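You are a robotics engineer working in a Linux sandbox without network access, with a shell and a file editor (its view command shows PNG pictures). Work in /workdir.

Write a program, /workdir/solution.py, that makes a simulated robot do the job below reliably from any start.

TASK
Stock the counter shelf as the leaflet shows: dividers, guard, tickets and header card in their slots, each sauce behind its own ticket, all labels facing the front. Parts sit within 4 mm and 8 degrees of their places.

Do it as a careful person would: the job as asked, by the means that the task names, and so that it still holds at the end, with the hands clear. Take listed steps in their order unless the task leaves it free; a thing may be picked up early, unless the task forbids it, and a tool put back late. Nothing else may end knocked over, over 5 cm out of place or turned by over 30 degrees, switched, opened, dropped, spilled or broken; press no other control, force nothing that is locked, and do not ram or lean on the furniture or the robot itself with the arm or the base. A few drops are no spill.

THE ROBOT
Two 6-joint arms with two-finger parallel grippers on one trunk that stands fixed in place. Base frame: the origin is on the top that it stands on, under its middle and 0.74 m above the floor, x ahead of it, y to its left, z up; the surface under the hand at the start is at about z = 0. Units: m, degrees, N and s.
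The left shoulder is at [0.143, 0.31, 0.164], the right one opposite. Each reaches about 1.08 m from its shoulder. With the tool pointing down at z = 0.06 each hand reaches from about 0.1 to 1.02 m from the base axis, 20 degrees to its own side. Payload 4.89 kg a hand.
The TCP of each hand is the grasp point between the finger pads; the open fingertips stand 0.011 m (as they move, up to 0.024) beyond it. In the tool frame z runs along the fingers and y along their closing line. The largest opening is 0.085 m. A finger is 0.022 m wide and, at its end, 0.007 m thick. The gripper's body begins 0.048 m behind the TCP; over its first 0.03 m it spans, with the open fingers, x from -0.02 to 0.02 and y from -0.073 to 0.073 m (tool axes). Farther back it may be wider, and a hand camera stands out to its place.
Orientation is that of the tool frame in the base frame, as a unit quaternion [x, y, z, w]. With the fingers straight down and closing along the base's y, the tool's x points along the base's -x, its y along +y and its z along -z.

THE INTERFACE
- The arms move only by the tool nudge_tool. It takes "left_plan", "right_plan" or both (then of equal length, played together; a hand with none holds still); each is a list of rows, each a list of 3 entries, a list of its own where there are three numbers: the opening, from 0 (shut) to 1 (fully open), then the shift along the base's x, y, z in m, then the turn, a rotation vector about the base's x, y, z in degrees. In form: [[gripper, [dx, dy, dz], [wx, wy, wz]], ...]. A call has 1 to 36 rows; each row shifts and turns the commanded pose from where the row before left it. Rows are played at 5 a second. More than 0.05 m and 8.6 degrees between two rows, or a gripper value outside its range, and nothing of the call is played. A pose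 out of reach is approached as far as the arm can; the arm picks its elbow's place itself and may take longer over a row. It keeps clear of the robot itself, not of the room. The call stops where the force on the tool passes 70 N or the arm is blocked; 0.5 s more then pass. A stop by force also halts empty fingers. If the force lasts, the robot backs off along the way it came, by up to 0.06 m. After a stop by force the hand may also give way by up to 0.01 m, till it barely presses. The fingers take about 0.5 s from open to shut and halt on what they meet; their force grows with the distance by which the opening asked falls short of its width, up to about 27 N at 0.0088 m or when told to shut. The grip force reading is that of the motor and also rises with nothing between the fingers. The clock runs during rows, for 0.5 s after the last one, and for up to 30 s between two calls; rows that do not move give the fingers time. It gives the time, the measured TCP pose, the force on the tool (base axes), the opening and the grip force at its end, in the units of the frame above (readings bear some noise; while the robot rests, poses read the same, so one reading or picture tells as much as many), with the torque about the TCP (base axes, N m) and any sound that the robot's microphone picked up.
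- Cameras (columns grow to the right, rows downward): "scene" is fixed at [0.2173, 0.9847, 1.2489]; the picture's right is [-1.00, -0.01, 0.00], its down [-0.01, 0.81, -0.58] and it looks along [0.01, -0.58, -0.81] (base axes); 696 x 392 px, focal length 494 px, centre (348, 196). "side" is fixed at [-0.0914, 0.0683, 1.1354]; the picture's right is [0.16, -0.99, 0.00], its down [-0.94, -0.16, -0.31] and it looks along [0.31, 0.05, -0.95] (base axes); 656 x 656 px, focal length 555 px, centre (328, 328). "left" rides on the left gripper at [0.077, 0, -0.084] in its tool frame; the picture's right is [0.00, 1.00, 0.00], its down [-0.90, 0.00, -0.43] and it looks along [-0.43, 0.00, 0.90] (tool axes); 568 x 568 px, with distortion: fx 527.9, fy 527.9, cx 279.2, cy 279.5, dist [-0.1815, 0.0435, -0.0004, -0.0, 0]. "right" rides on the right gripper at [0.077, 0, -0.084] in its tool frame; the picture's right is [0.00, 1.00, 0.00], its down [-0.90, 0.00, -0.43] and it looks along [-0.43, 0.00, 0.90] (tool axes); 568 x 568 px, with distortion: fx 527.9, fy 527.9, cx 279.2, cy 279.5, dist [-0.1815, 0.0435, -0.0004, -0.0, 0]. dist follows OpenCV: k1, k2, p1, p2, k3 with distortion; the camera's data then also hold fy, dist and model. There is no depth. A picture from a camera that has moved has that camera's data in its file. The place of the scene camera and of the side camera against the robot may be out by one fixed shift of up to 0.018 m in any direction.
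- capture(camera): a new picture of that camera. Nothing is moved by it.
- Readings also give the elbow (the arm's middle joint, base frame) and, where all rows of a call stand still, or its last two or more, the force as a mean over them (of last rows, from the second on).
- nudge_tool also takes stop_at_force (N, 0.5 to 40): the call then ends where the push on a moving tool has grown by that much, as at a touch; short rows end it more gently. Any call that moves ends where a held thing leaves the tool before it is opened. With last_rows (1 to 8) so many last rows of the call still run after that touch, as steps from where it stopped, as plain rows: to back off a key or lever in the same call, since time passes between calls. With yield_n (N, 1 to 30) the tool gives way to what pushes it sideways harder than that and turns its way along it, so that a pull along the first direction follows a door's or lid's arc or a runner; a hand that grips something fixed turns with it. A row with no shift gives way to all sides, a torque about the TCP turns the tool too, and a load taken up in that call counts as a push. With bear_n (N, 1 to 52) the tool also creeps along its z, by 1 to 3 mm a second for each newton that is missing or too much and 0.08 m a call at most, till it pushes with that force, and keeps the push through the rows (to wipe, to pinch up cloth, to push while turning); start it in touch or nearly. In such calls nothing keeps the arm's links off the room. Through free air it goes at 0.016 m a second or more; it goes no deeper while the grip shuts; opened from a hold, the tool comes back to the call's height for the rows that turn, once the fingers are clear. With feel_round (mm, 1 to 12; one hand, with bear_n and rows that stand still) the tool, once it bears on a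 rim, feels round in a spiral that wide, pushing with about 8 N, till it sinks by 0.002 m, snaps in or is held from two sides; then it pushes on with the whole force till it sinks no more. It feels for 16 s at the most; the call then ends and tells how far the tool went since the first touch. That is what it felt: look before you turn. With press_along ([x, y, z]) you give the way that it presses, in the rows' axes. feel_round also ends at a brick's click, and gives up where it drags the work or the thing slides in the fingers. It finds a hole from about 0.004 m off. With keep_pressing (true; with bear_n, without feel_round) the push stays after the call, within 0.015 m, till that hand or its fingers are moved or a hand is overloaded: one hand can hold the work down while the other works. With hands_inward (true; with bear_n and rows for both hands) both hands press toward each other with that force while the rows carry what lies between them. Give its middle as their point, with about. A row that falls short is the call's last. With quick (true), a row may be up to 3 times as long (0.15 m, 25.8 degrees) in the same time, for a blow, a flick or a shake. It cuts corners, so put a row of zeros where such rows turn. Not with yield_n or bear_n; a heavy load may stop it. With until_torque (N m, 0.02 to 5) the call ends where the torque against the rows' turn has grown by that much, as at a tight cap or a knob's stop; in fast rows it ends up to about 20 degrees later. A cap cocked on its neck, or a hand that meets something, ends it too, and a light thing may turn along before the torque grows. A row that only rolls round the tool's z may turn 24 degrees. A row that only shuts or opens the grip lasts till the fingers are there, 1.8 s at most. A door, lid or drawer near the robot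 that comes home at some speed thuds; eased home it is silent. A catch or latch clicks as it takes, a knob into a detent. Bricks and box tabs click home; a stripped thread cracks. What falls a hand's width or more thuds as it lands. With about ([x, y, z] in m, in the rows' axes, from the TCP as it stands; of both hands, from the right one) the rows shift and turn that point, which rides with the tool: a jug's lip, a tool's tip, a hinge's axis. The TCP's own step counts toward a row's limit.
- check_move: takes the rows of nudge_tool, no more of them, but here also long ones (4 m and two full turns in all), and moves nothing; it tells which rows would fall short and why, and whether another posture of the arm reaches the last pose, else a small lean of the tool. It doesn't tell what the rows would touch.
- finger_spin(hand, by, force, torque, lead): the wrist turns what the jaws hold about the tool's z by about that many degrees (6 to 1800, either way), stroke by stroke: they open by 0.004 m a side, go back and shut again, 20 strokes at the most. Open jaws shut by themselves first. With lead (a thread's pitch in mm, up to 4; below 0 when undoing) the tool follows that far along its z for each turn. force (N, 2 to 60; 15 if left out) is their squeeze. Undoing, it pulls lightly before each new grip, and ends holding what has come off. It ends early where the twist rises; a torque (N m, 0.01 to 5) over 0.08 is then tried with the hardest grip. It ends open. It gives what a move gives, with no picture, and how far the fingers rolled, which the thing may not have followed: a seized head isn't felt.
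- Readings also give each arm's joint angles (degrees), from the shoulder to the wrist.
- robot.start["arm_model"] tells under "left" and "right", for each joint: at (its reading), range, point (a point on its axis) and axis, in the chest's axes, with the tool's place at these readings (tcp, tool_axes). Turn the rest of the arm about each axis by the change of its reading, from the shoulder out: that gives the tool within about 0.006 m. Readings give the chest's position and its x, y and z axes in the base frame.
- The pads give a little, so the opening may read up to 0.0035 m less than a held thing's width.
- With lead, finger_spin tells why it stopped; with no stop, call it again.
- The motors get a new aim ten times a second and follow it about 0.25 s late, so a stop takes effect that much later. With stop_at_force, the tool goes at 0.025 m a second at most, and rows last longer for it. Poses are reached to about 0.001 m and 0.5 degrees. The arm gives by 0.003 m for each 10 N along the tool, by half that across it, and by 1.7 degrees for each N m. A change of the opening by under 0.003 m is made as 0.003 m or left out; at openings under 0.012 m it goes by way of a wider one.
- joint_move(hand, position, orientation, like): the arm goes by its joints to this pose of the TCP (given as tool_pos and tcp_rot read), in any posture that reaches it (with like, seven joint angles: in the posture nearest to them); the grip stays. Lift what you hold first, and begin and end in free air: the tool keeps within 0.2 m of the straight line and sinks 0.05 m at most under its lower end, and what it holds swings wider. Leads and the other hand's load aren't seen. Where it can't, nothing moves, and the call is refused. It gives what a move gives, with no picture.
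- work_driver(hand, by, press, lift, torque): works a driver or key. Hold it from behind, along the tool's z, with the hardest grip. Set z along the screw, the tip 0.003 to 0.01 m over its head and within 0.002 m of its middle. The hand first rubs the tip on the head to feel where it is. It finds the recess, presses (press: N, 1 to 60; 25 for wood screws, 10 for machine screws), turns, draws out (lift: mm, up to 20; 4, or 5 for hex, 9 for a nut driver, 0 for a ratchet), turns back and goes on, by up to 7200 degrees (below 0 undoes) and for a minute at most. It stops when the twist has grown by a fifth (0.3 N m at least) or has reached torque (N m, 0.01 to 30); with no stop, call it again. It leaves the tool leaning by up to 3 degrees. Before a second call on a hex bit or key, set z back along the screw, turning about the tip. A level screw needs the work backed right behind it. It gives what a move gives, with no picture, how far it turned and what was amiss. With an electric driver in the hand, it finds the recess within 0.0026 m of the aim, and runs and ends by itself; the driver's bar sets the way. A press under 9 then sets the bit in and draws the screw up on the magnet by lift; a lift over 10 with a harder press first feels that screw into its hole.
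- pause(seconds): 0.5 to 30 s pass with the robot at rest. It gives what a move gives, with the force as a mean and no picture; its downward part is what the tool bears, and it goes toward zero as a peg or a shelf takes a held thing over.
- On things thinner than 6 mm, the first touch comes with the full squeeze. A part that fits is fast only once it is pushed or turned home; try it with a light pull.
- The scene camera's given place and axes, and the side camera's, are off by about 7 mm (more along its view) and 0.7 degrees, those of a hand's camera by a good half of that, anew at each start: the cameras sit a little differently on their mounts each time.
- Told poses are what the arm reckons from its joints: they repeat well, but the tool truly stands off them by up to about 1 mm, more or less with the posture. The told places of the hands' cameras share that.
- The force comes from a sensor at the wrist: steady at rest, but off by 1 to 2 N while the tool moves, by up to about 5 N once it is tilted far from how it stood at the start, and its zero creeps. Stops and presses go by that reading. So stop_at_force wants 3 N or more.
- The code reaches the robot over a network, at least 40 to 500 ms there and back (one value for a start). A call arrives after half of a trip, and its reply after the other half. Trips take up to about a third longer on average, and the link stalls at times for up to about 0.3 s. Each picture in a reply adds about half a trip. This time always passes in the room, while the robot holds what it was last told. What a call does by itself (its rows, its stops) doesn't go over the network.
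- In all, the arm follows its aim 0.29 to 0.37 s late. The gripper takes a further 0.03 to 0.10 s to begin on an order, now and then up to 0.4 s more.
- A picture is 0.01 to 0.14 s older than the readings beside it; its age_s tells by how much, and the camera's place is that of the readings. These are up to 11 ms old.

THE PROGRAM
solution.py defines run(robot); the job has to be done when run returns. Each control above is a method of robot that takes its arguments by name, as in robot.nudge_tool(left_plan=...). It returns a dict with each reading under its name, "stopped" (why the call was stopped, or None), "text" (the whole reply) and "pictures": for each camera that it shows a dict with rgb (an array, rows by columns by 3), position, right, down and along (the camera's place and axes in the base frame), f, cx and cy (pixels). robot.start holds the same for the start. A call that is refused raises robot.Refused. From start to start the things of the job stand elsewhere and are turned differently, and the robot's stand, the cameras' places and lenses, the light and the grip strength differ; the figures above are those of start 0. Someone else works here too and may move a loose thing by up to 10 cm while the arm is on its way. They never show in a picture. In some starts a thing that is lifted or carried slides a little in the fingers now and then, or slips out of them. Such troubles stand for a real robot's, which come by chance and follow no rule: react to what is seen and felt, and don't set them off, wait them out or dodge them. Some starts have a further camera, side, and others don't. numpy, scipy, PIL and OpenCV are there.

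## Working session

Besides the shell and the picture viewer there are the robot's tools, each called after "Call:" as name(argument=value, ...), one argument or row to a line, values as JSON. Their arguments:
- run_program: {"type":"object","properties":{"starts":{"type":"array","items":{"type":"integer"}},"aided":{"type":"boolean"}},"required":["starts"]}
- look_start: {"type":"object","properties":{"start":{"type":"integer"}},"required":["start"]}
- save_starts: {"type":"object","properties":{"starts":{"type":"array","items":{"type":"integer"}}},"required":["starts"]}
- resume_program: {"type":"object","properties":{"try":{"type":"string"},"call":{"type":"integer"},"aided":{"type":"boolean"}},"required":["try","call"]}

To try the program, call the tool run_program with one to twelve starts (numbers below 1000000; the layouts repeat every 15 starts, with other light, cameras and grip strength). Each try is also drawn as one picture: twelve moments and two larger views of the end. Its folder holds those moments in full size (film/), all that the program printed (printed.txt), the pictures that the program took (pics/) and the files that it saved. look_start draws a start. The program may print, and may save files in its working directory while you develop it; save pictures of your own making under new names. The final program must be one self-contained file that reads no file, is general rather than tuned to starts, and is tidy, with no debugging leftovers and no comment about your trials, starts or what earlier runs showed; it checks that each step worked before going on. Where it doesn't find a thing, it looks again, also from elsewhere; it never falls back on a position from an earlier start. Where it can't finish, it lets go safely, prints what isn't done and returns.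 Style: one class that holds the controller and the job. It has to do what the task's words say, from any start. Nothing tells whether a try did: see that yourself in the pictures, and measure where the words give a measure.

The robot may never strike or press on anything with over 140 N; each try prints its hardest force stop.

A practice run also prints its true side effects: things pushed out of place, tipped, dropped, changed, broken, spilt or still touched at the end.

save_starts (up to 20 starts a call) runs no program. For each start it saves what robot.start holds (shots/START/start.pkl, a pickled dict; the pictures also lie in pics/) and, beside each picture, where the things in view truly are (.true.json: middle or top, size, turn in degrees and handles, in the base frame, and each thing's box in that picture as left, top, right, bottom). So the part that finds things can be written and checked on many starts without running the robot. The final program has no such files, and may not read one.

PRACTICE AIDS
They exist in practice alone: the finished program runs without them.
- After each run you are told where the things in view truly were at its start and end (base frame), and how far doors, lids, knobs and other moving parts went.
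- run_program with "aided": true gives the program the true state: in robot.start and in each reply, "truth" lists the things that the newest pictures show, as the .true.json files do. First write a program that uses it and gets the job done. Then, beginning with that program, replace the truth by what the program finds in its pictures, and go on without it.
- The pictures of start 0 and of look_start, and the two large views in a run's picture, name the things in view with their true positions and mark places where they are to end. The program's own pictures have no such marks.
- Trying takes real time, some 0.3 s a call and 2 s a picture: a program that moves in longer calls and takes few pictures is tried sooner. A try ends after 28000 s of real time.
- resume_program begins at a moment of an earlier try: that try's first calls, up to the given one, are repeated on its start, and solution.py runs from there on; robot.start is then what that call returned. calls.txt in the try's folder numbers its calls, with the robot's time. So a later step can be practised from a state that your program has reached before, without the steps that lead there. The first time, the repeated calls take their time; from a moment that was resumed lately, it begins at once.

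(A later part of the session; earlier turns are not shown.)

```bash
cd /workdir; cat src/40_vision.py src/45_labels.py
```

```text
# ---------------------------------------------------------------- finding things in pictures

PLAN_STEP = 2.5
PLAN_X = np.arange(-100, 750, PLAN_STEP)
PLAN_Y = np.arange(-850, 850, PLAN_STEP)
PROFILE_STEP = 0.5


def eye_of(view):
    return view.camera @ twist(view.mount)


def to_pixels(view, local):
    """Pixels of points in the camera's frame; points that it can't see land far outside."""
    flat = local[..., :2] / np.maximum(local[..., 2:], 1.0)
    square = np.minimum(dot(flat, flat), 1.3)[..., None]
    pixels = flat * (1 + view.lens[0] * square + view.lens[1] * square ** 2) * view.focal + view.centre
    return np.clip(np.where(local[..., 2:] > 1, pixels, -1e4), -1e4, 1e4)


def project(view, points):
    return to_pixels(view, apply(invert(eye_of(view)), points))


def pick(image, pixels, mode=cv2.INTER_LINEAR):
    """The image's values at pixels (..., 2); zero outside."""
    flat = pixels.reshape(-1, 2).astype(np.float32)
    padded = np.pad(flat, ((0, -len(flat) % 512 + 512), (0, 0))).reshape(-1, 512, 2)
    values = cv2.remap(image, padded, None, mode).reshape(-1, *image.shape[2:])
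    return values[:len(flat)].reshape(pixels.shape[:-1] + image.shape[2:])


def open_pixels(view, spheres):
    """Mask of the pixels that the robot, given as spheres in the base frame, leaves open."""
    mask = np.zeros(view.rgb.shape[:2], np.uint8)
    mask[3:-3, 3:-3] = 1
    local = apply(invert(eye_of(view)), spheres[:, :3])
    rim = np.stack([np.cos(np.arange(14) * np.pi / 7), np.sin(np.arange(14) * np.pi / 7)], -1)
    for centre, radius in zip(local, spheres[:, 3]):
        if centre[2] > 1.2 * radius + 10:
            across = unit(np.cross(centre, [0.0, 1.0, 0.0]))
            outline = centre + radius * rim @ np.array([across, unit(np.cross(centre, across))])
            cv2.fillConvexPoly(mask, to_pixels(view, outline).astype(np.int32), 0)
    return mask


def covering(view, things):
    """Mask of the pixels that things cover."""
    mask = np.zeros(view.rgb.shape[:2], np.uint8)
    for thing in things:
        for low, high in boxes_of(thing.kind):
            pixels = project(view, apply(thing.pose, list(product(*zip(low, high)))))
            if np.abs(pixels).max() < 5000:
                cv2.fillConvexPoly(mask, cv2.convexHull(pixels.astype(np.int32)), 1)
    return mask


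def without(views, things):
    """The views with these things blanked out."""
    return [SimpleNamespace(**{**vars(view), 'open': view.open & (1 - covering(view, things))}) for view in views]


def in_sight(view, points, others, grow=-0.2):
    """Which points of the base frame the view shows, with other things in the way."""
    shown = pick(view.open, project(view, points), cv2.INTER_NEAREST) > 0
    eye = eye_of(view)[:3, 3]
    for other in others:
        back = invert(other.pose)
        shown[shown] = ~hides(other.kind, apply(back, points[shown]), apply(back, eye), grow)
    return shown


def edge_evidence(view, thing, others, reach, pivot):
    """Edge strength across each visible edge sample of a thing, and how the samples move in
    the picture with a twist of the thing about its pivot and with one of the camera."""
    seen = invert(eye_of(view)) @ thing.pose
    points, ways = edge_samples(thing.kind, invert(seen)[:3, 3])
    shown = in_sight(view, apply(thing.pose, points), [o for o in others if o is not thing])
    points, ways = points[shown], ways[shown] @ seen[:3, :3].T
    local = apply(seen, points)
    pixels = to_pixels(view, local)
    slopes = np.stack([(to_pixels(view, local + 0.01 * axis) - pixels) / 0.01 for axis in np.eye(3)], -1)
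    along = unit(np.einsum('nij,nj->ni', slopes, ways))
    across = along[:, ::-1] * [-1, 1]
    pull = np.einsum('ni,nij->nj', across, slopes)
    own = pull @ seen[:3, :3]
    offsets = np.arange(-reach - 2, reach + 2.01, PROFILE_STEP)
    track = pixels[:, None] + offsets[:, None] * across[:, None]
    colour = sum(pick(view.smooth, track + s * along[:, None]) for s in (-1.2, 0, 1.2)) / 3
    change = np.linalg.norm(colour[:, 2:] - colour[:, :-2], axis=2) * pick(view.open, track[:, 1:-1], cv2.INTER_NEAREST)
    level = cv2.blur(colour.mean(2)[:, 1:-1], (21, 1)) + 25 if len(points) else change
    return SimpleNamespace(
        view=view, thing=thing, offsets=offsets[1:-1], change=change, strength=change / (change + 0.09 * level),
        by_thing=np.c_[own, np.radians(np.cross(points - pivot, own))],
        by_mount=-np.c_[pull, np.radians(np.cross(local, pull))])


def vote(evidence, spread):
    """The twist, of about this spread, that lays most edge samples on edges."""
    moves = np.concatenate([e.by_thing for e in evidence])
    strength = np.concatenate([e.strength for e in evidence]).astype(np.float32)
    if len(moves) < 5:
        return np.zeros(6)
    few = np.arange(0, len(moves), len(moves) // 700 + 1)
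    moves, strength = moves[few], strength[few]
    random = np.random.default_rng(0)
    trials = random.normal(size=(2500, 6))
    for blur, scatter in ((3.0, 0.25), (2.0, 0.12), (1.2, 0.05), (0.8, 0.02), (0.6, 0.0)):
        ridge = cv2.GaussianBlur(strength, (0, 1), blur / PROFILE_STEP) - 0.7 * cv2.GaussianBlur(strength, (0, 1), 12)
        index = np.rint(((trials * spread) @ moves.T - evidence[0].offsets[0]) / PROFILE_STEP).astype(int)
        inside = (index >= 0) & (index < strength.shape[1])
        score = (ridge[np.arange(len(moves)), index * inside] * inside).mean(1) - 0.001 * dot(trials, trials)
        best = trials[np.argsort(-score)[:60]]
        trials = np.r_[best, np.repeat(best, 15, 0) + scatter * random.normal(size=(900, 6))]
    return best[0] * spread


def nearest_edges(evidence, expected, width):
    """Offset and weight of the likeliest edge for each sample."""
    change = evidence.change
    left, middle, right = change[:, :-2], change[:, 1:-1], change[:, 2:]
    peak = (middle >= left) & (middle > right)
    offsets = evidence.offsets[1:-1] + PROFILE_STEP * peak * (right - left) / np.maximum(4 * middle - 2 * (left + right), 1e-6)
    strength = evidence.strength[:, 1:-1] * peak
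    best = (strength * np.exp(-0.5 * ((offsets - expected[:, None]) / width) ** 2)).argmax(1)
    rows = np.arange(len(best))
    return offsets[rows, best], np.clip(2.5 * strength[rows, best] - 0.4, 0, 1)


def fit(views, things, others, spread, reach=0, pivot=(0, 0, 0), calibrate=False):
    """Move things until their edges lie on those of the views. Each may twist by about spread
    round its pivot, and is first sought within reach pixels; calibrate frees the cameras' mounts.
    Gives, for each thing, the number of edge samples in sight and the share of them that match."""
    spread, pivot = np.maximum(np.array(spread, float), 1e-4), np.array(pivot, float)
    mounts = list({id(v.mount): v.mount for v in views}.values()) if calibrate else []
    starts = [thing.pose @ shift(*pivot) for thing in things]
    sigma = np.concatenate([spread] * len(things) + [[3, 3, 3, 0.4, 0.4, 0.4]] * len(mounts))
    for width in ([0] if reach else []) + [2.0, 1.3, 1.0] + [1.0] * 2 * calibrate:
        blocks, result = [], []
        for k, thing in enumerate(things):
            evidence = [edge_evidence(v, thing, others, reach if width == 0 else 5, pivot) for v in views]
            guess = vote(evidence, spread) if width == 0 and not calibrate else np.zeros(6)
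            count = matched = 0
            for e in evidence:
                if width == 0 and calibrate:
                    guess = vote([e], np.hypot(spread, [3, 3, 3, 0.2, 0.2, 0.4]))
                offsets, weight = nearest_edges(e, e.by_thing @ guess, width or 1.5)
                rows = np.zeros((len(offsets), len(sigma)))
                rows[:, 6 * k:6 * k + 6] = e.by_thing
                for m, mount in enumerate(mounts, len(things)):
                    rows[:, 6 * m:6 * m + 6] = e.by_mount * (e.view.mount is mount)
                blocks.append((rows, offsets, weight, offsets - e.by_thing @ guess))
                count, matched = count + len(offsets), matched + (weight * (np.abs(offsets) < 1.2)).sum()
            result.append((count, matched / max(count, 1)))
        rows, offsets, weight, error = (np.concatenate(part) for part in zip(*blocks))
        state = np.concatenate([untwist(invert(s) @ t.pose @ shift(*pivot)) for s, t in zip(starts, things)] + mounts)
        for _ in range(8):
            trust = 0.5 * weight / (1 + (error / (0.5 * (width or 3))) ** 2) ** 2
            step = np.linalg.solve(rows.T @ (rows * trust[:, None]) + np.diag(sigma ** -2),
                                   rows.T @ (trust * offsets) - state / sigma ** 2)
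            error = offsets - rows @ step
        for k, thing in enumerate(things):
            thing.pose = thing.pose @ shift(*pivot) @ twist(step[6 * k:6 * k + 6]) @ shift(*-pivot)
        for m, mount in enumerate(mounts, len(things)):
            mount += step[6 * m:6 * m + 6]
    return result


def plan_layer(views, height):
    """Mean colour and edge direction (as a doubled angle) that the views give for a level plane."""
    x, y = np.meshgrid(PLAN_X, PLAN_Y, indexing='ij')
    points = np.stack([x, y, np.full_like(x, height)], -1)
    total = np.zeros(x.shape + (6,), np.float32)
    for view in views:
        pixels = project(view, points).astype(np.float32)
        away = eye_of(view)[:3, 3] - points
        shown = cv2.erode(cv2.remap(view.open, pixels, None, cv2.INTER_NEAREST), np.ones((5, 5), np.uint8))
        weight = shown * (away[..., 2] ** 2 / dot(away, away)) ** 2
        colour = np.log(cv2.remap(view.smooth, pixels, None, cv2.INTER_LINEAR) / view.white + 0.05)
        dx, dy = cv2.Sobel(colour, -1, 0, 1) / 8, cv2.Sobel(colour, -1, 1, 0) / 8
        scale = dot(dx, dx) + dot(dy, dy) + 0.012
        total += np.dstack([colour, (dot(dy, dy) - dot(dx, dx)) / scale, -2 * dot(dx, dy) / scale,
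                            np.ones_like(x)]) * weight[..., None]
    return total[..., :3] / (total[..., 5:] + 1e-6), total[..., 3:5] / (total[..., 5:] + 0.1)


def level_edges(parts):
    """The nearly level edges that show from above, of (kind, pose) parts, grouped by height."""
    eye = np.array([0, 0, 3000.0])
    samples = []
    for kind, pose in parts:
        points, ways = edge_samples(kind, apply(invert(pose), eye))
        points, ways = apply(pose, points), ways @ pose[:3, :3].T
        samples.append(np.c_[points, np.arctan2(ways[:, 1], ways[:, 0])][np.abs(ways[:, 2]) < 0.55])
    samples = np.concatenate(samples)
    level = np.rint(samples[:, 2] / 14)
    return [samples[level == k] for k in np.unique(level) if (level == k).sum() > 0.03 * len(samples)]


def plan_scores(views, parts, yaws):
    """For each yaw, how well the level edges of the parts fit at each point of the plan."""
    groups = level_edges(parts)
    every = sum(map(len, groups)) // 220 + 1
    pad = 130
    scores = np.zeros((len(yaws), len(PLAN_X), len(PLAN_Y)), np.float32)
    for group in groups:
        field = cv2.GaussianBlur(plan_layer(views, np.median(group[:, 2]))[1], (0, 0), 0.7)
        field = np.pad(np.moveaxis(field, 2, 0), ((0, 0), (pad, pad), (pad, pad)))
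        for score, yaw in zip(scores, yaws):
            cells = np.rint(apply(turn(z=yaw), group[::every, :3]) / PLAN_STEP).astype(int) + pad
            for (i, j, _), angle in zip(cells, 2 * (group[::every, 3] + np.radians(yaw))):
                for channel, weight in zip(field, (np.cos(angle), np.sin(angle))):
                    cv2.scaleAdd(channel[i:i + len(PLAN_X), j:j + len(PLAN_Y)], float(weight), score, score)
    return scores / sum(len(group[::every]) for group in groups)


def plan_peaks(scores, yaws, count, apart):
    """The best few (score, pose) of a plan, at least so far apart."""
    best, peaks = scores.max(0), []
    for _ in range(count):
        i, j = np.unravel_index(best.argmax(), best.shape)
        peaks.append((float(best[i, j]), stand(PLAN_X[i], PLAN_Y[j], yaws[scores[:, i, j].argmax()])))
        cv2.circle(best, (int(j), int(i)), int(apart / PLAN_STEP), -1.0, -1)
    return peaks


def sauce_likeness(kind, colour):
    """How well colours (logarithms, against white) suit the top of a sauce, from 0 to 1."""
    red, blue, light = colour[..., 0] - colour[..., 1], colour[..., 2] - colour[..., 1], colour.mean(-1)
    limits = {'peanut': [(light + 0.65) / 0.25, (0.2 - np.abs(red)) / 0.08],
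              'sesame': [(-red - 0.1) / 0.15],
              'hot pot': [(red - 0.2) / 0.15, (red + 1.3 * blue) / 0.2, (light + 1.9) / 0.3],
              'oyster': [(-1.0 - light) / 0.3, (red + 0.15) / 0.1]}[kind]
    return np.clip(np.min(limits, axis=0), 0, 1)


def jar_peaks(views, kind, count):
    """The likeliest (score, pose) for the top of an upright jar of a kind, were it on the table."""
    height, radius = (101, 26) if kind == 'oyster' else (size_of(kind)[2], 25)
    colour, field = plan_layer(views, height + 3)
    x, y = np.mgrid[-14:15, -14:15] * PLAN_STEP
    ring = np.exp(-0.5 * ((np.hypot(x, y) - radius) / 2.5) ** 2)
    disc = 1.0 * (np.hypot(x, y) < radius - 6)
    angle = 2 * np.arctan2(y, x) + np.pi
    edge = sum(cv2.filter2D(field[..., k], -1, ring * wave(angle) / ring.sum()) for k, wave in enumerate((np.cos, np.sin)))
    inside = cv2.filter2D(sauce_likeness(kind, colour), -1, disc / disc.sum())
    return plan_peaks((edge * inside ** 2)[None], [0.0], count, 45)
# ---------------------------------------------------------------- reading labels

TURNS = np.arange(0, 360, 2.0)


def ring_blur(sigma):
    weights = np.exp(-0.5 * (wrap(TURNS[:, None] - TURNS) / sigma) ** 2)
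    return (weights / weights.sum(0)).astype(np.float32)


@lru_cache(maxsize=None)
def label_sketch(kind):
    """Heights on a label, and its lightness (logarithm) by turn of the jar, height and angle."""
    heights = np.arange(LABELS[kind][0][2] + 2, LABELS[kind][0][3] - 1.5, 1.5)
    sketch = np.zeros((len(heights), len(TURNS)), np.float32)
    for begin, end, foot, top, lightness in LABELS[kind]:
        sketch[np.ix_((heights > foot) & (heights < top), (TURNS - begin) % 360 <= end - begin)] = lightness
    sketch = np.log(cv2.GaussianBlur(sketch @ ring_blur(2.5), (1, 0), 0.01, sigmaY=1.0) + 20)
    return heights, np.array([np.roll(sketch, k, 1) for k in range(len(TURNS))])


def label_scores(view, jar, others):
    """How much speaks, in a view, for each further turn of a jar about its axis."""
    heights, sketches = label_sketch(jar.kind)
    out = np.c_[np.sin(np.radians(TURNS)), -np.cos(np.radians(TURNS)), 0 * TURNS]
    points = apply(jar.pose, size_of(jar.kind)[0] / 2 * out + heights[:, None, None] * UP)
    way = apply(invert(jar.pose), eye_of(view)[:3, 3]) - apply(invert(jar.pose), points)
    weight = np.clip(4 * (dot(unit(way), out) - 0.12), 0, 1) * np.clip(3 * dot(unit(way[..., :2]), out[:, :2]) - 0.6, 0, 1)
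    weight[weight > 0] *= in_sight(view, points[weight > 0], [o for o in others if o is not jar], 1.0)
    weight = (weight * np.minimum(350 / np.linalg.norm(way, axis=-1), 1.3) ** 2).astype(np.float32)

    def mean(values, sigma):
        return (values * weight) @ ring_blur(sigma) / (weight @ ring_blur(sigma) + 1e-6)

    seen = np.log(mean(200 * pick(view.smooth, project(view, points)) @ np.float32([0.3, 0.59, 0.11]) / view.white, 2.5) + 12)
    seen, drawn = np.clip(seen - mean(seen, 22), -0.7, 0.7), 0.8 * (sketches - mean(sketches, 22))
    return (weight * (2 * seen - drawn) * drawn).sum((1, 2))


def best_turn(scores):
    """The turn that most speaks for, and its lead over any turn well apart from it."""
    best = scores.argmax()
    left, middle, right = scores[np.arange(best - 1, best + 2) % len(scores)]
    angle = TURNS[best] + (right - left) / max(2 * middle - left - right, 1e-6)
    return wrap(angle), middle - scores[np.abs(wrap(TURNS - angle)) > 25].max()
```

```bash
cd /workdir; cat src/6*.py
```

```text
# ---------------------------------------------------------------- the controller and the job

TIGHT, ROOMY = 1.5, 22.0


class Stocker:
    def __init__(self, robot):
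        self.robot = robot
        self.reply = robot.start
        self.aim = {hand: self.tool(hand) for hand in HANDS}
        self.grip = dict.fromkeys(HANDS, FULL_OPENING)
        self.mount = {hand: np.zeros(6) for hand in HANDS}
        self.load = dict.fromkeys(HANDS)
        self.things = []
        self.fixture = {}

    @property
    def shelf(self):
        return self.fixture.get('shelf')

    # ---- readings

    def tool(self, hand):
        pose = shift(*1000 * np.array(self.reply[hand + '_tool_pos']))
        pose[:3, :3] = Rotation.from_quat(self.reply[hand + '_tcp_rot']).as_matrix()
        return pose

    def joints(self, hand):
        return np.delete(self.reply[hand + '_joint angles'], 2)

    def opening(self, hand):
        return 1000 * self.reply[hand + '_opening']

    def force(self, hand):
        return np.array(self.reply[hand + '_contact_force'])
    # ---- planning

    def room(self, hand, joints, opening, load=None, skip=(), idle=None, high=False):
        """The least room, in mm, that an arm has in each of some postures (n, 6). load is a thing
        and its grasp, skip are things to ignore, idle is the other arm's posture; with high, it
        counts as little room to be lower than the tallest loose thing."""
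        room = (TIGHT + 4 * np.minimum(joints - JOINT_LOW, JOINT_HIGH - joints)).min(1)
        valid = room > 0
        room[~valid] = -100
        if not valid.any():
            return room
        joints, other = joints[valid], OTHER[hand]
        idle = self.joints(other) if idle is None else idle
        tool = hand_spheres(round(opening))
        if load:
            tool = np.r_[tool, carry(invert(load[1]), thing_spheres(load[0].kind))]
            skip = (*skip, load[0])
        spheres = np.concatenate([arm_spheres(hand, joints), carry(skeleton(hand, joints)[3], tool)], 1)
        centres, radii = spheres[..., :3], spheres[..., 3]
        gaps = np.minimum(centres[..., 2] - radii, 160)
        if high:
            gaps = np.minimum(gaps, np.maximum(gaps - 115, 3 + gaps / 40))
        if self.shelf:
            gaps = np.minimum(gaps, box_distance(apply(invert(self.shelf.pose), centres), BEYOND) - radii)
        gaps = np.minimum(gaps, 40)
        gaps[:, :13] = 40
        for thing in self.things:
            if not any(thing is skipped for skipped in skip):
                middle, extent = bounds_of(thing.kind)
                off = centres - apply(thing.pose, middle)
                near = dot(off, off) < (extent + radii + gaps) ** 2
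                near[:, :3] = False
                gaps[near] = np.minimum(gaps[near], distance_to(thing, centres[near]) - radii[near])
        gaps[:, 3] *= 8
        gaps[:, 4:33] -= 3
        hanging = skeleton(other, idle)[3]
        capsules = MAST + arm_capsules(other, idle) + [(hanging[:3, 3], apply(hanging, [20, 0, -90]), 75)]
        own = [(a[:, None], b[:, None], radius) for a, b, radius in arm_capsules(hand, joints)]
        for first, (a, b, radius) in [(4, c) for c in capsules] + [(21, c) for c in own[:4]] + [(30, own[4])]:
            apart = segment_distance(centres[:, first:], np.array(a, float), np.array(b, float))
            gaps[:, first:] = np.minimum(gaps[:, first:], 2 * (apart - radius - radii[:, first:]) - 4)
        room[valid] = np.minimum(room[valid], gaps.min(1))
        return room

    def way_up(self, hand, pose, **setting):
        """Postures straight up from a pose, as far as it takes to have room."""
        joints = joints_for(hand, np.array([shift(z=z) @ pose for z in range(0, 260, 12)]))
        room = self.room(hand, joints, high=True, **setting)
        bare = self.room(hand, joints, **{**setting, 'load': None, 'skip': setting['load'][:1]}) if setting['load'] else room
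        count = np.argmax(np.r_[False, bare[1:] < min(bare[0], TIGHT) - 1, True])
        return joints[:np.argmax(np.minimum(room[:count], ROOMY) - 0.02 * np.arange(count)) + 1]

    def route(self, hand, start, goal, **setting):
        """Postures from one pose to another: straight up, across with room, straight down; or None."""
        up, down = self.way_up(hand, start, **setting), self.way_up(hand, goal, **setting)[::-1]
        across = self.crossing(hand, up[-1], down[0], **setting)
        return None if across is None else np.concatenate([up, across, down[1:]])

    def crossing(self, hand, a, b, **setting):
        """Postures from one to another, raised as far as it takes to have room; or None."""
        ends = self.room(hand, np.array([a, b]), high=True, **setting)
        best, most = None, min(ends[0] - 1, TIGHT) if ends[1] > 0 else np.inf
        for share, late in ((0, 0), (0.12, 0), (0.25, 0), (0.5, 0), (0.5, 1), (1, 0), (1, 1)):
            corners = [a, raised(a, share), raised(b, share), b]
            if late:
                swing = np.r_[corners[2][0], raised(corners[1], share)[1:]]
                corners[2:2] = [raised(corners[1], share), swing]
            joints = np.concatenate([joint_line(*pair) for pair in zip(corners, corners[1:])])
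            room = self.room(hand, joints, high=True, **setting).min()
            if room > most:
                best, most = joints, room + 2
            if room >= min(*ends - 1, ROOMY - 4):
                break
        return best

    def parking(self, hand):
        """The upright posture that is turned as far out of the way as the things round the foot allow."""
        swing = joint_line(np.r_[self.joints(hand)[0], PARKED[1:]], PARKED)
        housing = arm_spheres(hand, swing)[:, 3]
        gaps = np.min([distance_to(thing, housing[:, :3]) - housing[:, 3] for thing in self.things], 0)
        free = np.argmax(np.r_[gaps < min(gaps[0], 1), True])
        return swing[max(free - 1 - 4 * (free < len(swing)), 0)]

    def fitting_grasps(self, hand, thing, pose, grasps, idle):
        """The room that a hand has with each grasp of a thing at a pose, and just above it."""
        setting = dict(opening=opening_for(thing.kind), skip=(thing,), idle=idle)
        room = self.room(hand, joints_for(hand, pose @ grasps), **setting)
        fits = room > TIGHT
        above = self.room(hand, joints_for(hand, shift(z=50) @ pose @ grasps[fits]), **setting)
        room[fits] = np.minimum(room[fits], above)
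        return room

    def plan_carry(self, thing, start, goal, hands=HANDS):
        """The best hand and grasp to take a thing from one pose to another, or None."""
        grasps, costs = grasps_of(thing.kind)
        options = []
        for hand in hands:
            idle = self.parking(OTHER[hand])
            room = self.fitting_grasps(hand, thing, goal, grasps, idle)
            fits = room > TIGHT
            room[fits] = np.minimum(room[fits], self.fitting_grasps(hand, thing, start, grasps[fits], idle))
            away = np.linalg.norm((start[:3, 3] - SHOULDER[hand])[:2]) / 200
            options += [(costs[k] + away + 30 / room[k], hand, grasps[k], idle) for k in np.flatnonzero(room > TIGHT)]
        tried = dict.fromkeys(HANDS, 0)
        for cost, hand, grasp, idle in sorted(options, key=lambda option: option[0]):
            tried[hand] += 1
            setting = dict(opening=opening_for(thing.kind), idle=idle)
            if tried[hand] <= 5 \
                    and self.route(hand, start @ grasp, goal @ grasp, load=(thing, grasp), **setting) is not None \
                    and self.route(hand, self.tool(hand), start @ grasp, load=None, skip=(thing,), **setting) is not None:
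                return SimpleNamespace(hand=hand, grasp=grasp, goal=goal, cost=cost)
        return None
    # ---- moving

    def play(self, hand, poses, rest=2, **options):
        """Lead a hand through poses, one a row. Tells whether it came through without a stop."""
        rows = []
        for pose in [*poses] + [poses[-1]] * rest:
            move, spin = step_between(self.aim[hand], pose)
            rows.append([self.grip[hand] / FULL_OPENING, (move / 1000).round(7).tolist(), spin.round(5).tolist()])
            self.aim[hand] = pose
        for first in range(0, len(rows), 36):
            self.reply = self.robot.nudge_tool(**{hand + '_plan': rows[first:first + 36]}, **options)
            if self.reply['stopped'] or 'out of reach' in self.reply['text']:
                self.aim[hand] = self.tool(hand)
                return False
        return True

    def arrived(self, hand):
        move, spin = step_between(self.tool(hand), self.aim[hand])
        if np.linalg.norm(move) < 4 and np.linalg.norm(spin) < 2:
            return True
        self.aim[hand] = self.tool(hand)
        return False

    def follow(self, hand, joints):
        return joints is not None and self.play(hand, paced(hand, joints)) and self.arrived(hand)

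    def posture(self, hand):
        joints = joints_for(hand, self.aim[hand])
        return joints if np.isfinite(joints).all() else self.joints(hand)

    def setting(self, hand):
        return dict(opening=max(self.grip[hand], self.opening(hand)), load=self.load[hand])

    def travel(self, hand, pose):
        return self.follow(hand, self.route(hand, self.aim[hand], pose, **self.setting(hand)))

    def creep(self, hand, pose, force=5, step=5.0):
        """Go straight to a pose, but stop at a touch. Tells whether the way was free."""
        return self.play(hand, line(self.aim[hand], pose, step, 2), stop_at_force=force)

    def settle(self, hand, pose, within=0.2):
        """Work the tool onto a pose close by, against the play in its joints."""
        for _ in range(6):
            move, spin = step_between(self.tool(hand), pose)
            if np.linalg.norm(move) < within and np.linalg.norm(spin) < within / 2:
                break
            self.aim[hand] = self.tool(hand)
            if not self.play(hand, line(self.aim[hand], pose, 4, 2)):
                return False
        self.aim[hand] = pose
        return True

    def set_grip(self, hand, opening):
        self.grip[hand] = opening
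        self.play(hand, [self.aim[hand]], rest=4)

    def park(self, hand):
        goal = self.parking(hand)
        if np.abs(self.joints(hand) - goal).max() < 3:
            return True
        up = self.way_up(hand, self.aim[hand], **self.setting(hand))
        across = self.crossing(hand, up[-1], goal, **self.setting(hand))
        return across is not None and self.follow(hand, np.r_[up, across])
    # ---- looking

    def picture(self, hand):
        shot = self.robot.capture(camera=hand)['pictures'][hand]
        camera = np.eye(4)
        camera[:3] = np.c_[shot['right'], shot['down'], shot['along'], 1000 * np.array(shot['position'])]
        view = SimpleNamespace(rgb=shot['rgb'], smooth=cv2.GaussianBlur(shot['rgb'].astype(np.float32), (0, 0), 0.7),
                               camera=camera, mount=self.mount[hand], lens=shot['dist'], focal=shot['f'],
                               centre=np.array([shot['cx'], shot['cy']]))
        spheres = []
        for arm in HANDS:
            links, fingers = arm_spheres(arm, self.joints(arm)) * [1, 1, 1, 0.92], hand_spheres(round(self.opening(arm)))
            if arm == hand:
                links, fingers = links[:21], fingers[fingers[:, 0] < 40]
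            spheres += [links, carry(self.tool(arm), fingers + [0, 0, 0, 2.5 if view.mount.any() else 5])]
        view.open = open_pixels(view, np.concatenate(spheres))
        view.white = np.percentile(view.smooth[view.open > 0].mean(1), 85)
        return view

    def glance(self, hand, target):
        """Turn the wrist alone until its camera faces a point, and take a picture."""
        now = self.posture(hand)
        wrists = np.array(list(product(range(0, 141, 5), range(30, 151, 5), range(-165, 166, 15))))
        joints = np.c_[np.tile(now[:3], (len(wrists), 1)), wrists]
        poses = skeleton(hand, joints)[3]
        eyes = poses @ CAMERA @ turn(y=6)
        astray = unit(target - eyes[:, :3, 3]) - eyes[:, :3, 2]
        cost = 100 * dot(astray, astray) + poses[:, 2, 1] ** 2 + (1 + poses[:, 2, 2]) ** 2 + ((wrists[:, 2] - now[5]) / 500) ** 2
        for goal in joints[np.argsort(cost)[:40]]:
            way = np.r_[[now], joint_line(now, goal)]
            room = self.room(hand, way, **self.setting(hand))
            if room.min() >= min(room[0], ROOMY / 2):
                self.follow(hand, way)
                break
        return self.picture(hand)

    def look(self, hand, target, distance, yaw=None, slant=CAMERA_SLANT):
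        """A picture of a point from about this distance, yaw and slant, or None if there is no way."""
        wishes = np.array(list(product(range(-180, 180, 15), (-20, -10, 0, 10), (1, 1.25, 1.6))), float)
        poses = np.array([gaze(target, (yaw or 0) + a, slant + b, distance * c) for a, b, c in wishes])
        joints = joints_for(hand, poses)
        cost = np.abs(wishes[:, 0]) / 25 * (yaw is not None) + np.abs(wishes[:, 1]) / 12 + 4 * wishes[:, 2]
        cost += np.abs(joints - self.posture(hand)).max(1) / 150
        fits = np.flatnonzero(self.room(hand, joints, high=True, **self.setting(hand)) > ROOMY / 2)
        for k in fits[np.argsort(cost[fits])][:6]:
            if self.travel(hand, poses[k]):
                return self.picture(hand)
        return None

    def calibrate(self, hand):
        """Learn how a hand's camera sits, from the shelf as it shows from all round."""
        views = [self.look(hand, apply(self.shelf.pose, [-15, y, 60]), distance, yaw_of(self.shelf.pose) + yaw)
                 for y, distance, yaw in ((0, 340, 135), (60, 215, 75), (0, 300, 0), (-60, 215, -75), (0, 340, -135))]
        views = [view for view in views if view]
        for reach in (12, 0):
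            (_, match), = fit(views, [self.shelf], self.things, [3, 3, 0.2, 0.02, 0.02, 0.5], reach, calibrate=True)
        return len(views) > 2 and match > 0.5
    # ---- taking stock of the counter

    def find_fixture(self, kind, views):
        parts, yaws, least = SOUGHT[kind]
        scores = plan_scores(without(views, self.things), parts, yaws)
        for score, pose in plan_peaks(scores, yaws, 4, 60):
            thing = new_thing(kind, pose @ parts[0][1])
            if kind == 'shelf':
                for mount in self.mount.values():
                    mount[:] = 0
                (count, match), = fit(views, [thing], [], [4, 4, 0.3, 0, 0, 1], 12, calibrate=True)
            else:
                (count, match), = fit(views, [thing], self.things, [8, 8, 0, 0, 0, 2], 16)
            if score > 0.8 * scores.max() and count > 300 and match > least:
                return thing
        return None

    def find_jars(self, views):
        views = without(views, [self.fixture['shelf'], self.fixture['leaflet']])
        jars = []
        for kind in SAUCES:
            peaks = [(score, new_thing(kind, pose @ shift(z=4))) for score, pose in jar_peaks(views, kind, 4) if score > 0.1]
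            peaks = [peak for peak in peaks if distance_to(self.fixture['tray'], peak[1].pose[:3, 3]) < 100]
            found = [jar for _, jar in peaks]
            matches = fit(views, found, self.things + found, [5, 5, 0, 0, 0, 0], 10) if found else []
            jars += [jar for jar, (_, match) in zip(found, matches) if match > 0.42][:2]
        return jars if len(jars) == 2 * len(SAUCES) else None

    def survey(self):
        """Find everything from high above. The shoulders keep still until it is known what stands round them."""
        def rise(lean, elbow):
            for hand in HANDS:
                now = self.posture(hand)
                self.follow(hand, np.r_[[now], joint_line(now, np.r_[now[0], lean, elbow, lean + elbow, 90, now[5]])])

        def seek(what, finder):
            for lean, elbow, x in ((-4, 50, 400), (-20, 85, 200), (5, 45, 600), (None, None, None)):
                found = finder()
                if found:
                    return found
                if x is None:
                    raise RuntimeError(f'cannot find the {what}')
                rise(lean, elbow)
                views.extend(self.glance(hand, np.array([x, y, 40])) for hand in HANDS for y in (-350, 0, 350))

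        rise(*HIGH)
        views = [self.glance(hand, np.array([x, SIDE[hand] * y, 40])) for hand in HANDS
                 for x, y in ((290, 400), (290, 130), (290, -140), (290, -420), (560, -330))]
        for kind in FIXTURES:
            self.fixture[kind] = seek(kind, lambda: self.find_fixture(kind, views))
            self.things.append(self.fixture[kind])
        self.things += seek('sauces', lambda: self.find_jars(views))
        self.things += [new_thing(kind, self.fixture['rack'].pose @ pose) for kind, pose in SOUGHT['rack'][0][1:]]
        return views
```

```bash
cd /workdir; for f in dev/build.py dev/hooks.py dev/x1.py dev/x2.py dev/common.py dev/devview.py dev/show.py dev/offline.py dev/mont.py /tmp/e.py; do echo "#### $f"; cat $f; done; ls runs shots
```

```text
#### dev/build.py
import sys,glob
parts=[open(f).read() for f in sorted(glob.glob('/workdir/src/*.py'))]
out=parts[0]
for p in parts[1:]: out+=('\n' if p.startswith('    ') else '\n\n')+p
for f in sys.argv[1:]: out+='\n\n'+open(f).read()
open('/workdir/solution.py','w').write(out)
compile(out,'solution.py','exec')
#### dev/hooks.py
import pickle
np.set_printoptions(precision=2,suppress=True,linewidth=170)
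LOG=open('log.txt','w')
def log(*a): print(*a,file=LOG,flush=True)
def xyw(T): return np.r_[T[:3,3],yaw_of(T)].round(1)
_pic=Stocker.picture;NP=[0]
def picture(self,hand):
    v=_pic(self,hand);v.n=NP[0];NP[0]+=1
    d={k:x for k,x in vars(v).items() if k!='smooth'};d.update(hand=hand,reply={k:x for k,x in self.reply.items() if k not in('pictures','arm_model')},things=[(t.kind,t.pose) for t in self.things],load=self.load[hand] and (self.load[hand][0].kind,self.load[hand][1]))
    d['open']=np.packbits(d['open']);d['rgb']=cv2.imencode('.png',d['rgb'])[1]
    pickle.dump(d,open(f'v{v.n}.pkl','wb'));log('pic',v.n,hand,'t',self.reply['t']);return v
Stocker.picture=picture
_play=Stocker.play
def play(self,hand,poses,rest=2,**o):
    r=_play(self,hand,poses,rest,**o);m,w=step_between(poses[-1],self.tool(hand))
    log(f' play {hand[0]} n{len(poses)} t{self.reply["t"]:.0f}',poses[-1][:3,3].round(1),'err',m.round(1),w.round(2),'F',self.force(hand).round(1),'T',self.reply[hand+'_torque'],f'op {self.opening(hand):.1f}',o or '',self.reply['stopped'] or '',[l for l in self.reply['text'].split('\n') if 'sound' in l or 'short' in l] or '')
    return r
Stocker.play=play
def true_of(S,t):
    c=apply(t.pose,[0,0,size_of(t.kind)[2]/2]);L=[x for x in S.reply.get('truth',[]) if t.kind in x['name'] and ('ticket' in x['name'])==(t.kind=='ticket')]
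    if not L: return None
    x=min(L,key=lambda x:np.linalg.norm(1000*np.array(x['centre'])-c));return (c-1000*np.array(x['centre'])).round(1),round(wrap(yaw_of(t.pose)-x['yaw']),1),x['tilt']
#### dev/x1.py
def run(robot):
    S=Stocker(robot)
    S.survey();al=S.things;rack=S.fixture['rack'];Pl=al[-9:]
    print(S.mount)
    for h in HANDS: print('park',S.park(h))
    for h in HANDS:
        print(h,S.calibrate(h),S.mount[h],xyw(S.shelf.pose));print(S.park(h))
    h='right';V=[S.look(h,apply(rack.pose,[0,100,30]),330,y) for y in(-90,0,90,180)];V=[v for v in V if v]
    print(fit(V,[rack],al,[4,4,0,0,0,1],reach=8),np.array(fit(V,Pl,al,[3,1,.3,1,0,1],reach=8)).T)
    for t in Pl: print(t.kind,true_of(S,t))
    for t,pl in zip(Pl,DIVIDER_PLACES+[GUARD_PLACE,HEADER_PLACE]+TICKET_PLACES):
        if not any(t is Pl[i] for i in (0,3,4,8)): continue
        p=S.plan_carry(t,t.pose,S.shelf.pose@pl)
        if not p: print(t.kind,'no plan');continue
        h=p.hand;S.park(OTHER[h]);S.set_grip(h,14);G=t.pose@p.grasp
        S.travel(h,shift(z=90)@G);v=S.picture(h);print(t.kind,h,fit([v],[t],al,[1,1,.3,1,0,1],reach=6),true_of(S,t));G=t.pose@p.grasp
        S.creep(h,shift(z=22)@G);S.settle(h,shift(z=22)@G);S.picture(h);print(S.creep(h,G));S.set_grip(h,0);print('op',S.opening(h),S.force(h))
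        S.load[h]=(t,p.grasp);S.picture(h)
        S.travel(h,shift(z=75 if t.kind!='header' else 35)@S.shelf.pose@pl@p.grasp);t.pose=S.tool(h)@invert(p.grasp);S.picture(h);print('  carried',true_of(S,t))
        S.settle(h,shift(z=30)@S.shelf.pose@pl@p.grasp if t.kind!='guard' else S.aim[h]);t.pose=S.tool(h)@invert(p.grasp);S.picture(h)
        print(S.creep(h,shift(z=-2)@S.shelf.pose@pl@p.grasp,4,1.5),untwist(invert(S.shelf.pose@pl)@S.tool(h)@invert(p.grasp)),S.force(h))
        t.pose=S.tool(h)@invert(p.grasp)
        S.set_grip(h,14);S.load[h]=None;S.creep(h,shift(z=40)@S.aim[h]);S.picture(h);print('  left',true_of(S,t))
#### dev/x2.py
import re
def rows_of(S,h,poses):
    a=S.aim[h];R=[]
    for p in poses:
        m,w=step_between(a,p);R.append([S.grip[h]/85.2,(m/1000).tolist(),w.tolist()]);a=p
    return R
def run(robot):
    S=Stocker(robot);S.survey();al=S.things;rack=S.fixture['rack'];Pl=al[-9:]
    for h in HANDS: S.park(h)
    h='right';S.calibrate(h);S.travel(h,stand(250,-150,0,500)@DOWN);O=[];rng=np.random.default_rng(0)
    while len(O)<120:
        q=np.r_[rng.uniform(55,125),rng.uniform(-25,15),rng.uniform(25,90),0,90,rng.uniform(-170,170)];q[3]=q[1]+q[2]+rng.uniform(-30,30)
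        W=joint_line(S.posture(h),q,1.)
        if len(W)<40: continue
        r=S.room(h,W,85.2)
        if r.min()>10: continue
        k=np.argmax(r<10);k0=max(k-20,8);W=np.r_[W[np.linspace(0,k0,6).astype(int)[1:]],W[k0+1:k0+32]]
        t=robot.check_move(right_plan=rows_of(S,h,skeleton(h,W)[3]))['text'];O.append((W,t))
    pickle.dump((O,S.joints('left')),open('oracle.pkl','wb'))
    V=[S.look(h,apply(rack.pose,[0,100,30]),330,y) for y in(-90,0,90,180)];V=[v for v in V if v]
    fit(V,[rack],al,[4,4,0,0,0,1],reach=8);fit(V,Pl,al,[3,1,.3,1,0,1],reach=8)
    places=DIVIDER_PLACES+[GUARD_PLACE,HEADER_PLACE]+TICKET_PLACES
    for i,off in((0,(0,1.5,0)),(1,(0,0,1.)),(4,(2.5,1.2,0)),(3,(0,0,0)),(8,(2.5,-1.5,0)),(7,(0,1.5,1))):
        t,pl=Pl[i],places[i];p=S.plan_carry(t,t.pose,S.shelf.pose@pl,[h])
        if not p: print(t.kind,'no plan');continue
        S.set_grip(h,14);G=t.pose@p.grasp
        S.travel(h,shift(z=70)@G);v=S.picture(h);fit([v],[t],al,[.5,1,.3,1,0,1],reach=6);G=t.pose@p.grasp
        S.creep(h,G);S.set_grip(h,0);g=invert(t.pose)@S.tool(h);S.load[h]=(t,g)
        Q=S.shelf.pose@pl;hov={'divider':40,'guard':62,'header':30,'ticket':40}[t.kind]
        S.travel(h,shift(z=hov)@Q@g);t.pose=S.tool(h)@invert(g);v=S.picture(h);b=t.pose.copy();s0=S.shelf.pose.copy()
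        print(t.kind,fit([v],[S.shelf],al,[1,1,.3,0,0,.3],reach=8),untwist(invert(s0)@S.shelf.pose),fit([v],[t],al,[.3,1.5,0,.3,0,.5],reach=20,pivot=(0,0,size_of(t.kind)[2])),untwist(invert(b)@t.pose));g=invert(t.pose)@S.tool(h);Q=S.shelf.pose@pl
        rel=lambda:untwist(invert(Q)@S.tool(h)@invert(g))
        if t.kind=='guard':
            S.creep(h,Q@shift(4,0,54)@g);print('  T0',S.force(h),S.reply[h+'_torque'])
            for z in(51,49,47,45):
                S.play(h,line(S.aim[h],Q@shift(4,0,z)@g,1));print('  z',z,rel(),S.force(h),S.reply[h+'_torque'],true_of(S,t)[2])
            S.creep(h,Q@shift(4,0,56)@g);S.picture(h);off=(0,1.,0)
        E=Q@stand(off[0],off[1],off[2]);S.creep(h,shift(z=hov)@E@g)
        print('  creep',S.creep(h,shift(z=-2)@E@g,3,1.5),rel(),S.force(h),S.reply[h+'_torque'])
        if rel()[2]>3:
            S.play(h,[S.aim[h]],rest=1,bear_n=6,feel_round=4,press_along=[0,0,-1]);S.aim[h]=S.tool(h);print('  feel',rel(),S.force(h),S.reply['stopped'],[l for l in S.reply['text'].split('\n') if not re.match(r'(left|right|chest)[_ ](tool|tcp|con|tor|open|grip|joint|elb|pos|axes)',l)])
            print('  creep',S.creep(h,shift(z=-rel()[2]-2)@S.aim[h],4,1.5),rel(),S.force(h),S.reply[h+'_torque'])
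        t.pose=S.tool(h)@invert(g)
        S.set_grip(h,14);S.load[h]=None;S.creep(h,shift(z=40)@S.aim[h]);t.pose=Q;S.picture(h);print('  left',true_of(S,t))
#### dev/common.py
import sys,glob,pickle,time;sys.path.insert(0,'/workdir/dev')
from mont import mont
def src(*pats): return '\n\n'.join(open(f).read() for f in sorted(sum((glob.glob('/workdir/src/'+p) for p in pats),[])))
def load(p): return pickle.load(open(p,'rb'))
def survey_dir(s): return [d for r in('009','010','011') for d in glob.glob(f'/workdir/runs/{r}_start{s}')][0]
def setup(g,*pats):
    exec(src(*pats),g); g['np'].set_printoptions(precision=2,suppress=True,linewidth=170)
    exec(open('/workdir/dev/devview.py').read(),g)
#### dev/devview.py
def tool_of(L,h):
    T=np.eye(4);T[:3,:3]=Rotation.from_quat(L[h+'_tcp_rot']).as_matrix();T[:3,3]=1000*np.array(L[h+'_tool_pos']);return T
def old_view(f,hand,mounts):
    d=load(f);p=d['pic'];L=d['last'];cam=np.eye(4);cam[:3]=np.c_[p['right'],p['down'],p['along'],1000*np.array(p['position'])]
    v=SimpleNamespace(rgb=p['rgb'],camera=cam,mount=mounts[hand],lens=p['dist'],focal=p['f'],centre=np.array([p['cx'],p['cy']]),hand=hand,truth=d['truth'],last=L)
    v.smooth=cv2.GaussianBlur(v.rgb.astype(np.float32),(0,0),0.7);S=[]
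    for h in HANDS:
        for a,b,r in arm_capsules(h,np.delete(L[h+'_joint angles'],2))[:(5 if h==hand else 8)]: S+=[np.r_[c,.85*r] for c in np.linspace(a,b,int(np.linalg.norm(b-a)/25)+1)]
        H=hand_spheres(round(1000*L[h+'_opening']));H=H[H[:,0]<40] if h==hand else H
        S+=list(np.c_[apply(tool_of(L,h),H[:,:3]),H[:,3]+2.5])
    v.open=open_pixels(v,np.array(S));v.white=np.percentile(v.smooth[v.open>0].mean(1),85)
    return v
def overlay(v,things,sc=1.5,mask=True):
    im=(255*(v.rgb[...,::-1]/255.)**.75).astype(np.uint8)
    if mask: im[v.open==0,1]=np.minimum(im[v.open==0,1].astype(int)+50,255)
    im=cv2.resize(im,None,fx=sc,fy=sc,interpolation=cv2.INTER_CUBIC)
    for t in things:
        P,W=edge_samples(t.kind,apply(invert(t.pose),eye_of(v)[:3,3]));P=apply(t.pose,P)
        for q in project(v,P[in_sight(v,P,[o for o in things if o is not t])]): cv2.circle(im,tuple(np.rint(((q+.5)*sc-.5)*8).astype(int)),6,(0,0,255) if t.kind not in('hot pot','header') else (255,255,0),-1,cv2.LINE_AA,3)
    return im[::-1,::-1].copy()
def xyw(T): return np.r_[T[:3,3],yaw_of(T)].round(1)
def view_at(run,n,mounts=None):
    d=load(glob.glob(f'/workdir/runs/{run}*/v{n}.pkl')[0]);v=SimpleNamespace(**d);v.rgb=cv2.imdecode(d['rgb'],1);v.open=np.unpackbits(d['open'])[:568*568].reshape(568,568)
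    v.smooth=cv2.GaussianBlur(v.rgb.astype(np.float32),(0,0),0.7);v.things=[new_thing(k,p) for k,p in d['things']];v.tool=tool_of(v.reply,v.hand);v.truth=v.reply.get('truth')
    if mounts is not None: v.mount=mounts[v.hand]
    return v
#### dev/show.py
# show.py run cols width [-r] n n n   (-r: raw)
import sys;sys.path.insert(0,'/workdir/dev')
from common import *
setup(globals(),'[0-4]*.py')
a=sys.argv[1:];raw='-r' in a;a=[x for x in a if x!='-r'];V=[view_at(a[0],n) for n in a[3:]]
mont([overlay(v,[] if raw else v.things,max(1,int(a[2])/568),not raw) for v in V],'/tmp/m.png',int(a[1]),int(a[2]),a[3:])
#### dev/offline.py
import sys;sys.path.insert(0,'/workdir/dev')
from common import *
setup(globals(),'[0-4]*.py','[6-8]*.py')
def world(s):
    w=load(f'/workdir/dev/w{s}.pkl');S=Stocker(SimpleNamespace(start=dict(w['last'])));F=w['fix']
    if s==10: F['leaflet']=stand(550,-480,-90)@LEAFLET_LEAN
    S.things=[new_thing(k,p) for k,p in F.items()];S.fixture={t.kind:t for t in S.things};H=F['shelf'];job=[]
    pl=DIVIDER_PLACES+[GUARD_PLACE,HEADER_PLACE]+TICKET_PLACES
    for (k,x,y,a,_),p in zip(HOLDERS,pl):
        t=new_thing(k,F['rack']@stand(x,y,a,8));t.place=H@p;job.append(t)
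    J=[]
    for t in w['truth']:
        for k in SAUCES:
            if k in t['name'] and 'small' in t['name']: J.append(new_thing(k,stand(*1000*np.array(t['centre'][:2]),t['yaw'],4)))
    cells=[apply(F['tray'],[x,y,4]) for x in(-78,0,78) for y in(-78,0,78)];free=[c for c in cells if min(np.linalg.norm(c-j.pose[:3,3]) for j in J)>30]
    oy=[j for j in J if j.kind=='oyster'][0];c=min(free,key=lambda c:apply(invert(F['tray']),c)[1]);J.append(new_thing('oyster',stand(c[0],c[1],77*s,4)))
    for n,k in list(enumerate(SAUCES))[::-1]:
        for j,p in zip([j for j in J if j.kind==k],JAR_PLACES[n]): j.place=H@p;job.append(j)
    S.things+=job
    return S,job
def put(S,h,q):
    T=skeleton(h,q)[3];S.reply[h+'_joint angles']=np.insert(q,2,0);S.reply[h+'_tool_pos']=T[:3,3]/1000;S.reply[h+'_tcp_rot']=Rotation.from_matrix(T[:3,:3]).as_quat()
if __name__=='__main__':
  for s in map(int,sys.argv[1:]):
    S,job=world(s);t0=time.time();o=f'{s}: park {S.parking("left")[0]:.0f} {S.parking("right")[0]:.0f} '
    for grp in(job[:5],job[5:9],job[9:]):
        while grp:
            for t in grp:
                for h in HANDS: put(S,h,S.parking(h))
                p=S.plan_carry(t,t.pose,t.place)
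                if p: break
            if p:
                o+=f'{t.kind[:3]}:{p.hand[0]}{180-tilt_of(p.grasp):.0f}({p.cost:.0f}) ';put(S,p.hand,joints_for(p.hand,shift(z=100)@t.place@p.grasp))
            else: t=grp[0];o+=f'{t.kind[:3]}:FAIL@{xyw(t.pose)[[0,1,3]].round()} '
            t.pose=t.place;grp[:]=[g for g in grp if g is not t]
    print(o,round(time.time()-t0),flush=True)
def from_view(run,n):
    v=view_at(run,n);S=Stocker(SimpleNamespace(start=dict(v.reply)));S.things=v.things;S.fixture={t.kind:t for t in v.things if t.kind in FIXTURES};return S,v
#### dev/mont.py
import sys,cv2,numpy as np
def mont(paths,out,cols,w=None,labels=None):
    ims=[cv2.imread(p) if isinstance(p,str) else p for p in paths]
    if w is None: w=max(i.shape[1] for i in ims)
    ims=[cv2.resize(i,(w,int(i.shape[0]*w/i.shape[1])),interpolation=cv2.INTER_AREA if i.shape[1]>w else cv2.INTER_CUBIC) for i in ims]
    h=max(i.shape[0] for i in ims)
    rows=(len(ims)+cols-1)//cols
    M=np.zeros((rows*h,cols*w,3),np.uint8)
    for k,i in enumerate(ims):
        M[(k//cols)*h:(k//cols)*h+i.shape[0],(k%cols)*w:(k%cols+1)*w]=i
        if labels: cv2.putText(M,str(labels[k]),((k%cols)*w+4,(k//cols)*h+16),0,0.55,(0,255,255),2)
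    cv2.imwrite(out,M)
if __name__=='__main__':
    mont(sys.argv[4:],sys.argv[1],int(sys.argv[2]),int(sys.argv[3]),[p.split('/')[-1][:-4] for p in sys.argv[4:]])
#### /tmp/e.py
import sys;A=sys.argv[1:];sys.argv=sys.argv[:1]
exec(open('/workdir/dev/offline.py').read())
for s in map(int,A):
    S,job=world(s);M={h:np.zeros(6) for h in HANDS};V=[old_view(f,'left' if f[-6]=='l' else 'right',M) for f in sorted(glob.glob(survey_dir(s)+'/s??.pkl'))]
    fit(V,[S.shelf],[],[4,4,.3,0,0,1],12,calibrate=True);J=job[9:];fit(V,J,S.things,[4,4,0,0,0,0],8);t0=time.time()
    print(s,' '.join('%s %.0f(%.0f)'%(j.kind[:3],*best_turn(sum(label_scores(v,j,S.things) for v in V))) for j in J if j is not J[1]),round(time.time()-t0,1),flush=True)
runs:
002_start1
003_start0
004_start0
005_start0
006_start6
007_start6
008_start1
009_start10
009_start4
010_start0
010_start1
010_start11
010_start12
010_start13
010_start2
010_start3
010_start5
010_start6
010_start7
010_start8
010_start9
011_start14
012_start1
013_start3
014_start3
015_start3
016_start3

shots:
0
1
10
11
12
13
14
15
16
17
18
19
2
3
4
5
6
7
8
9
```

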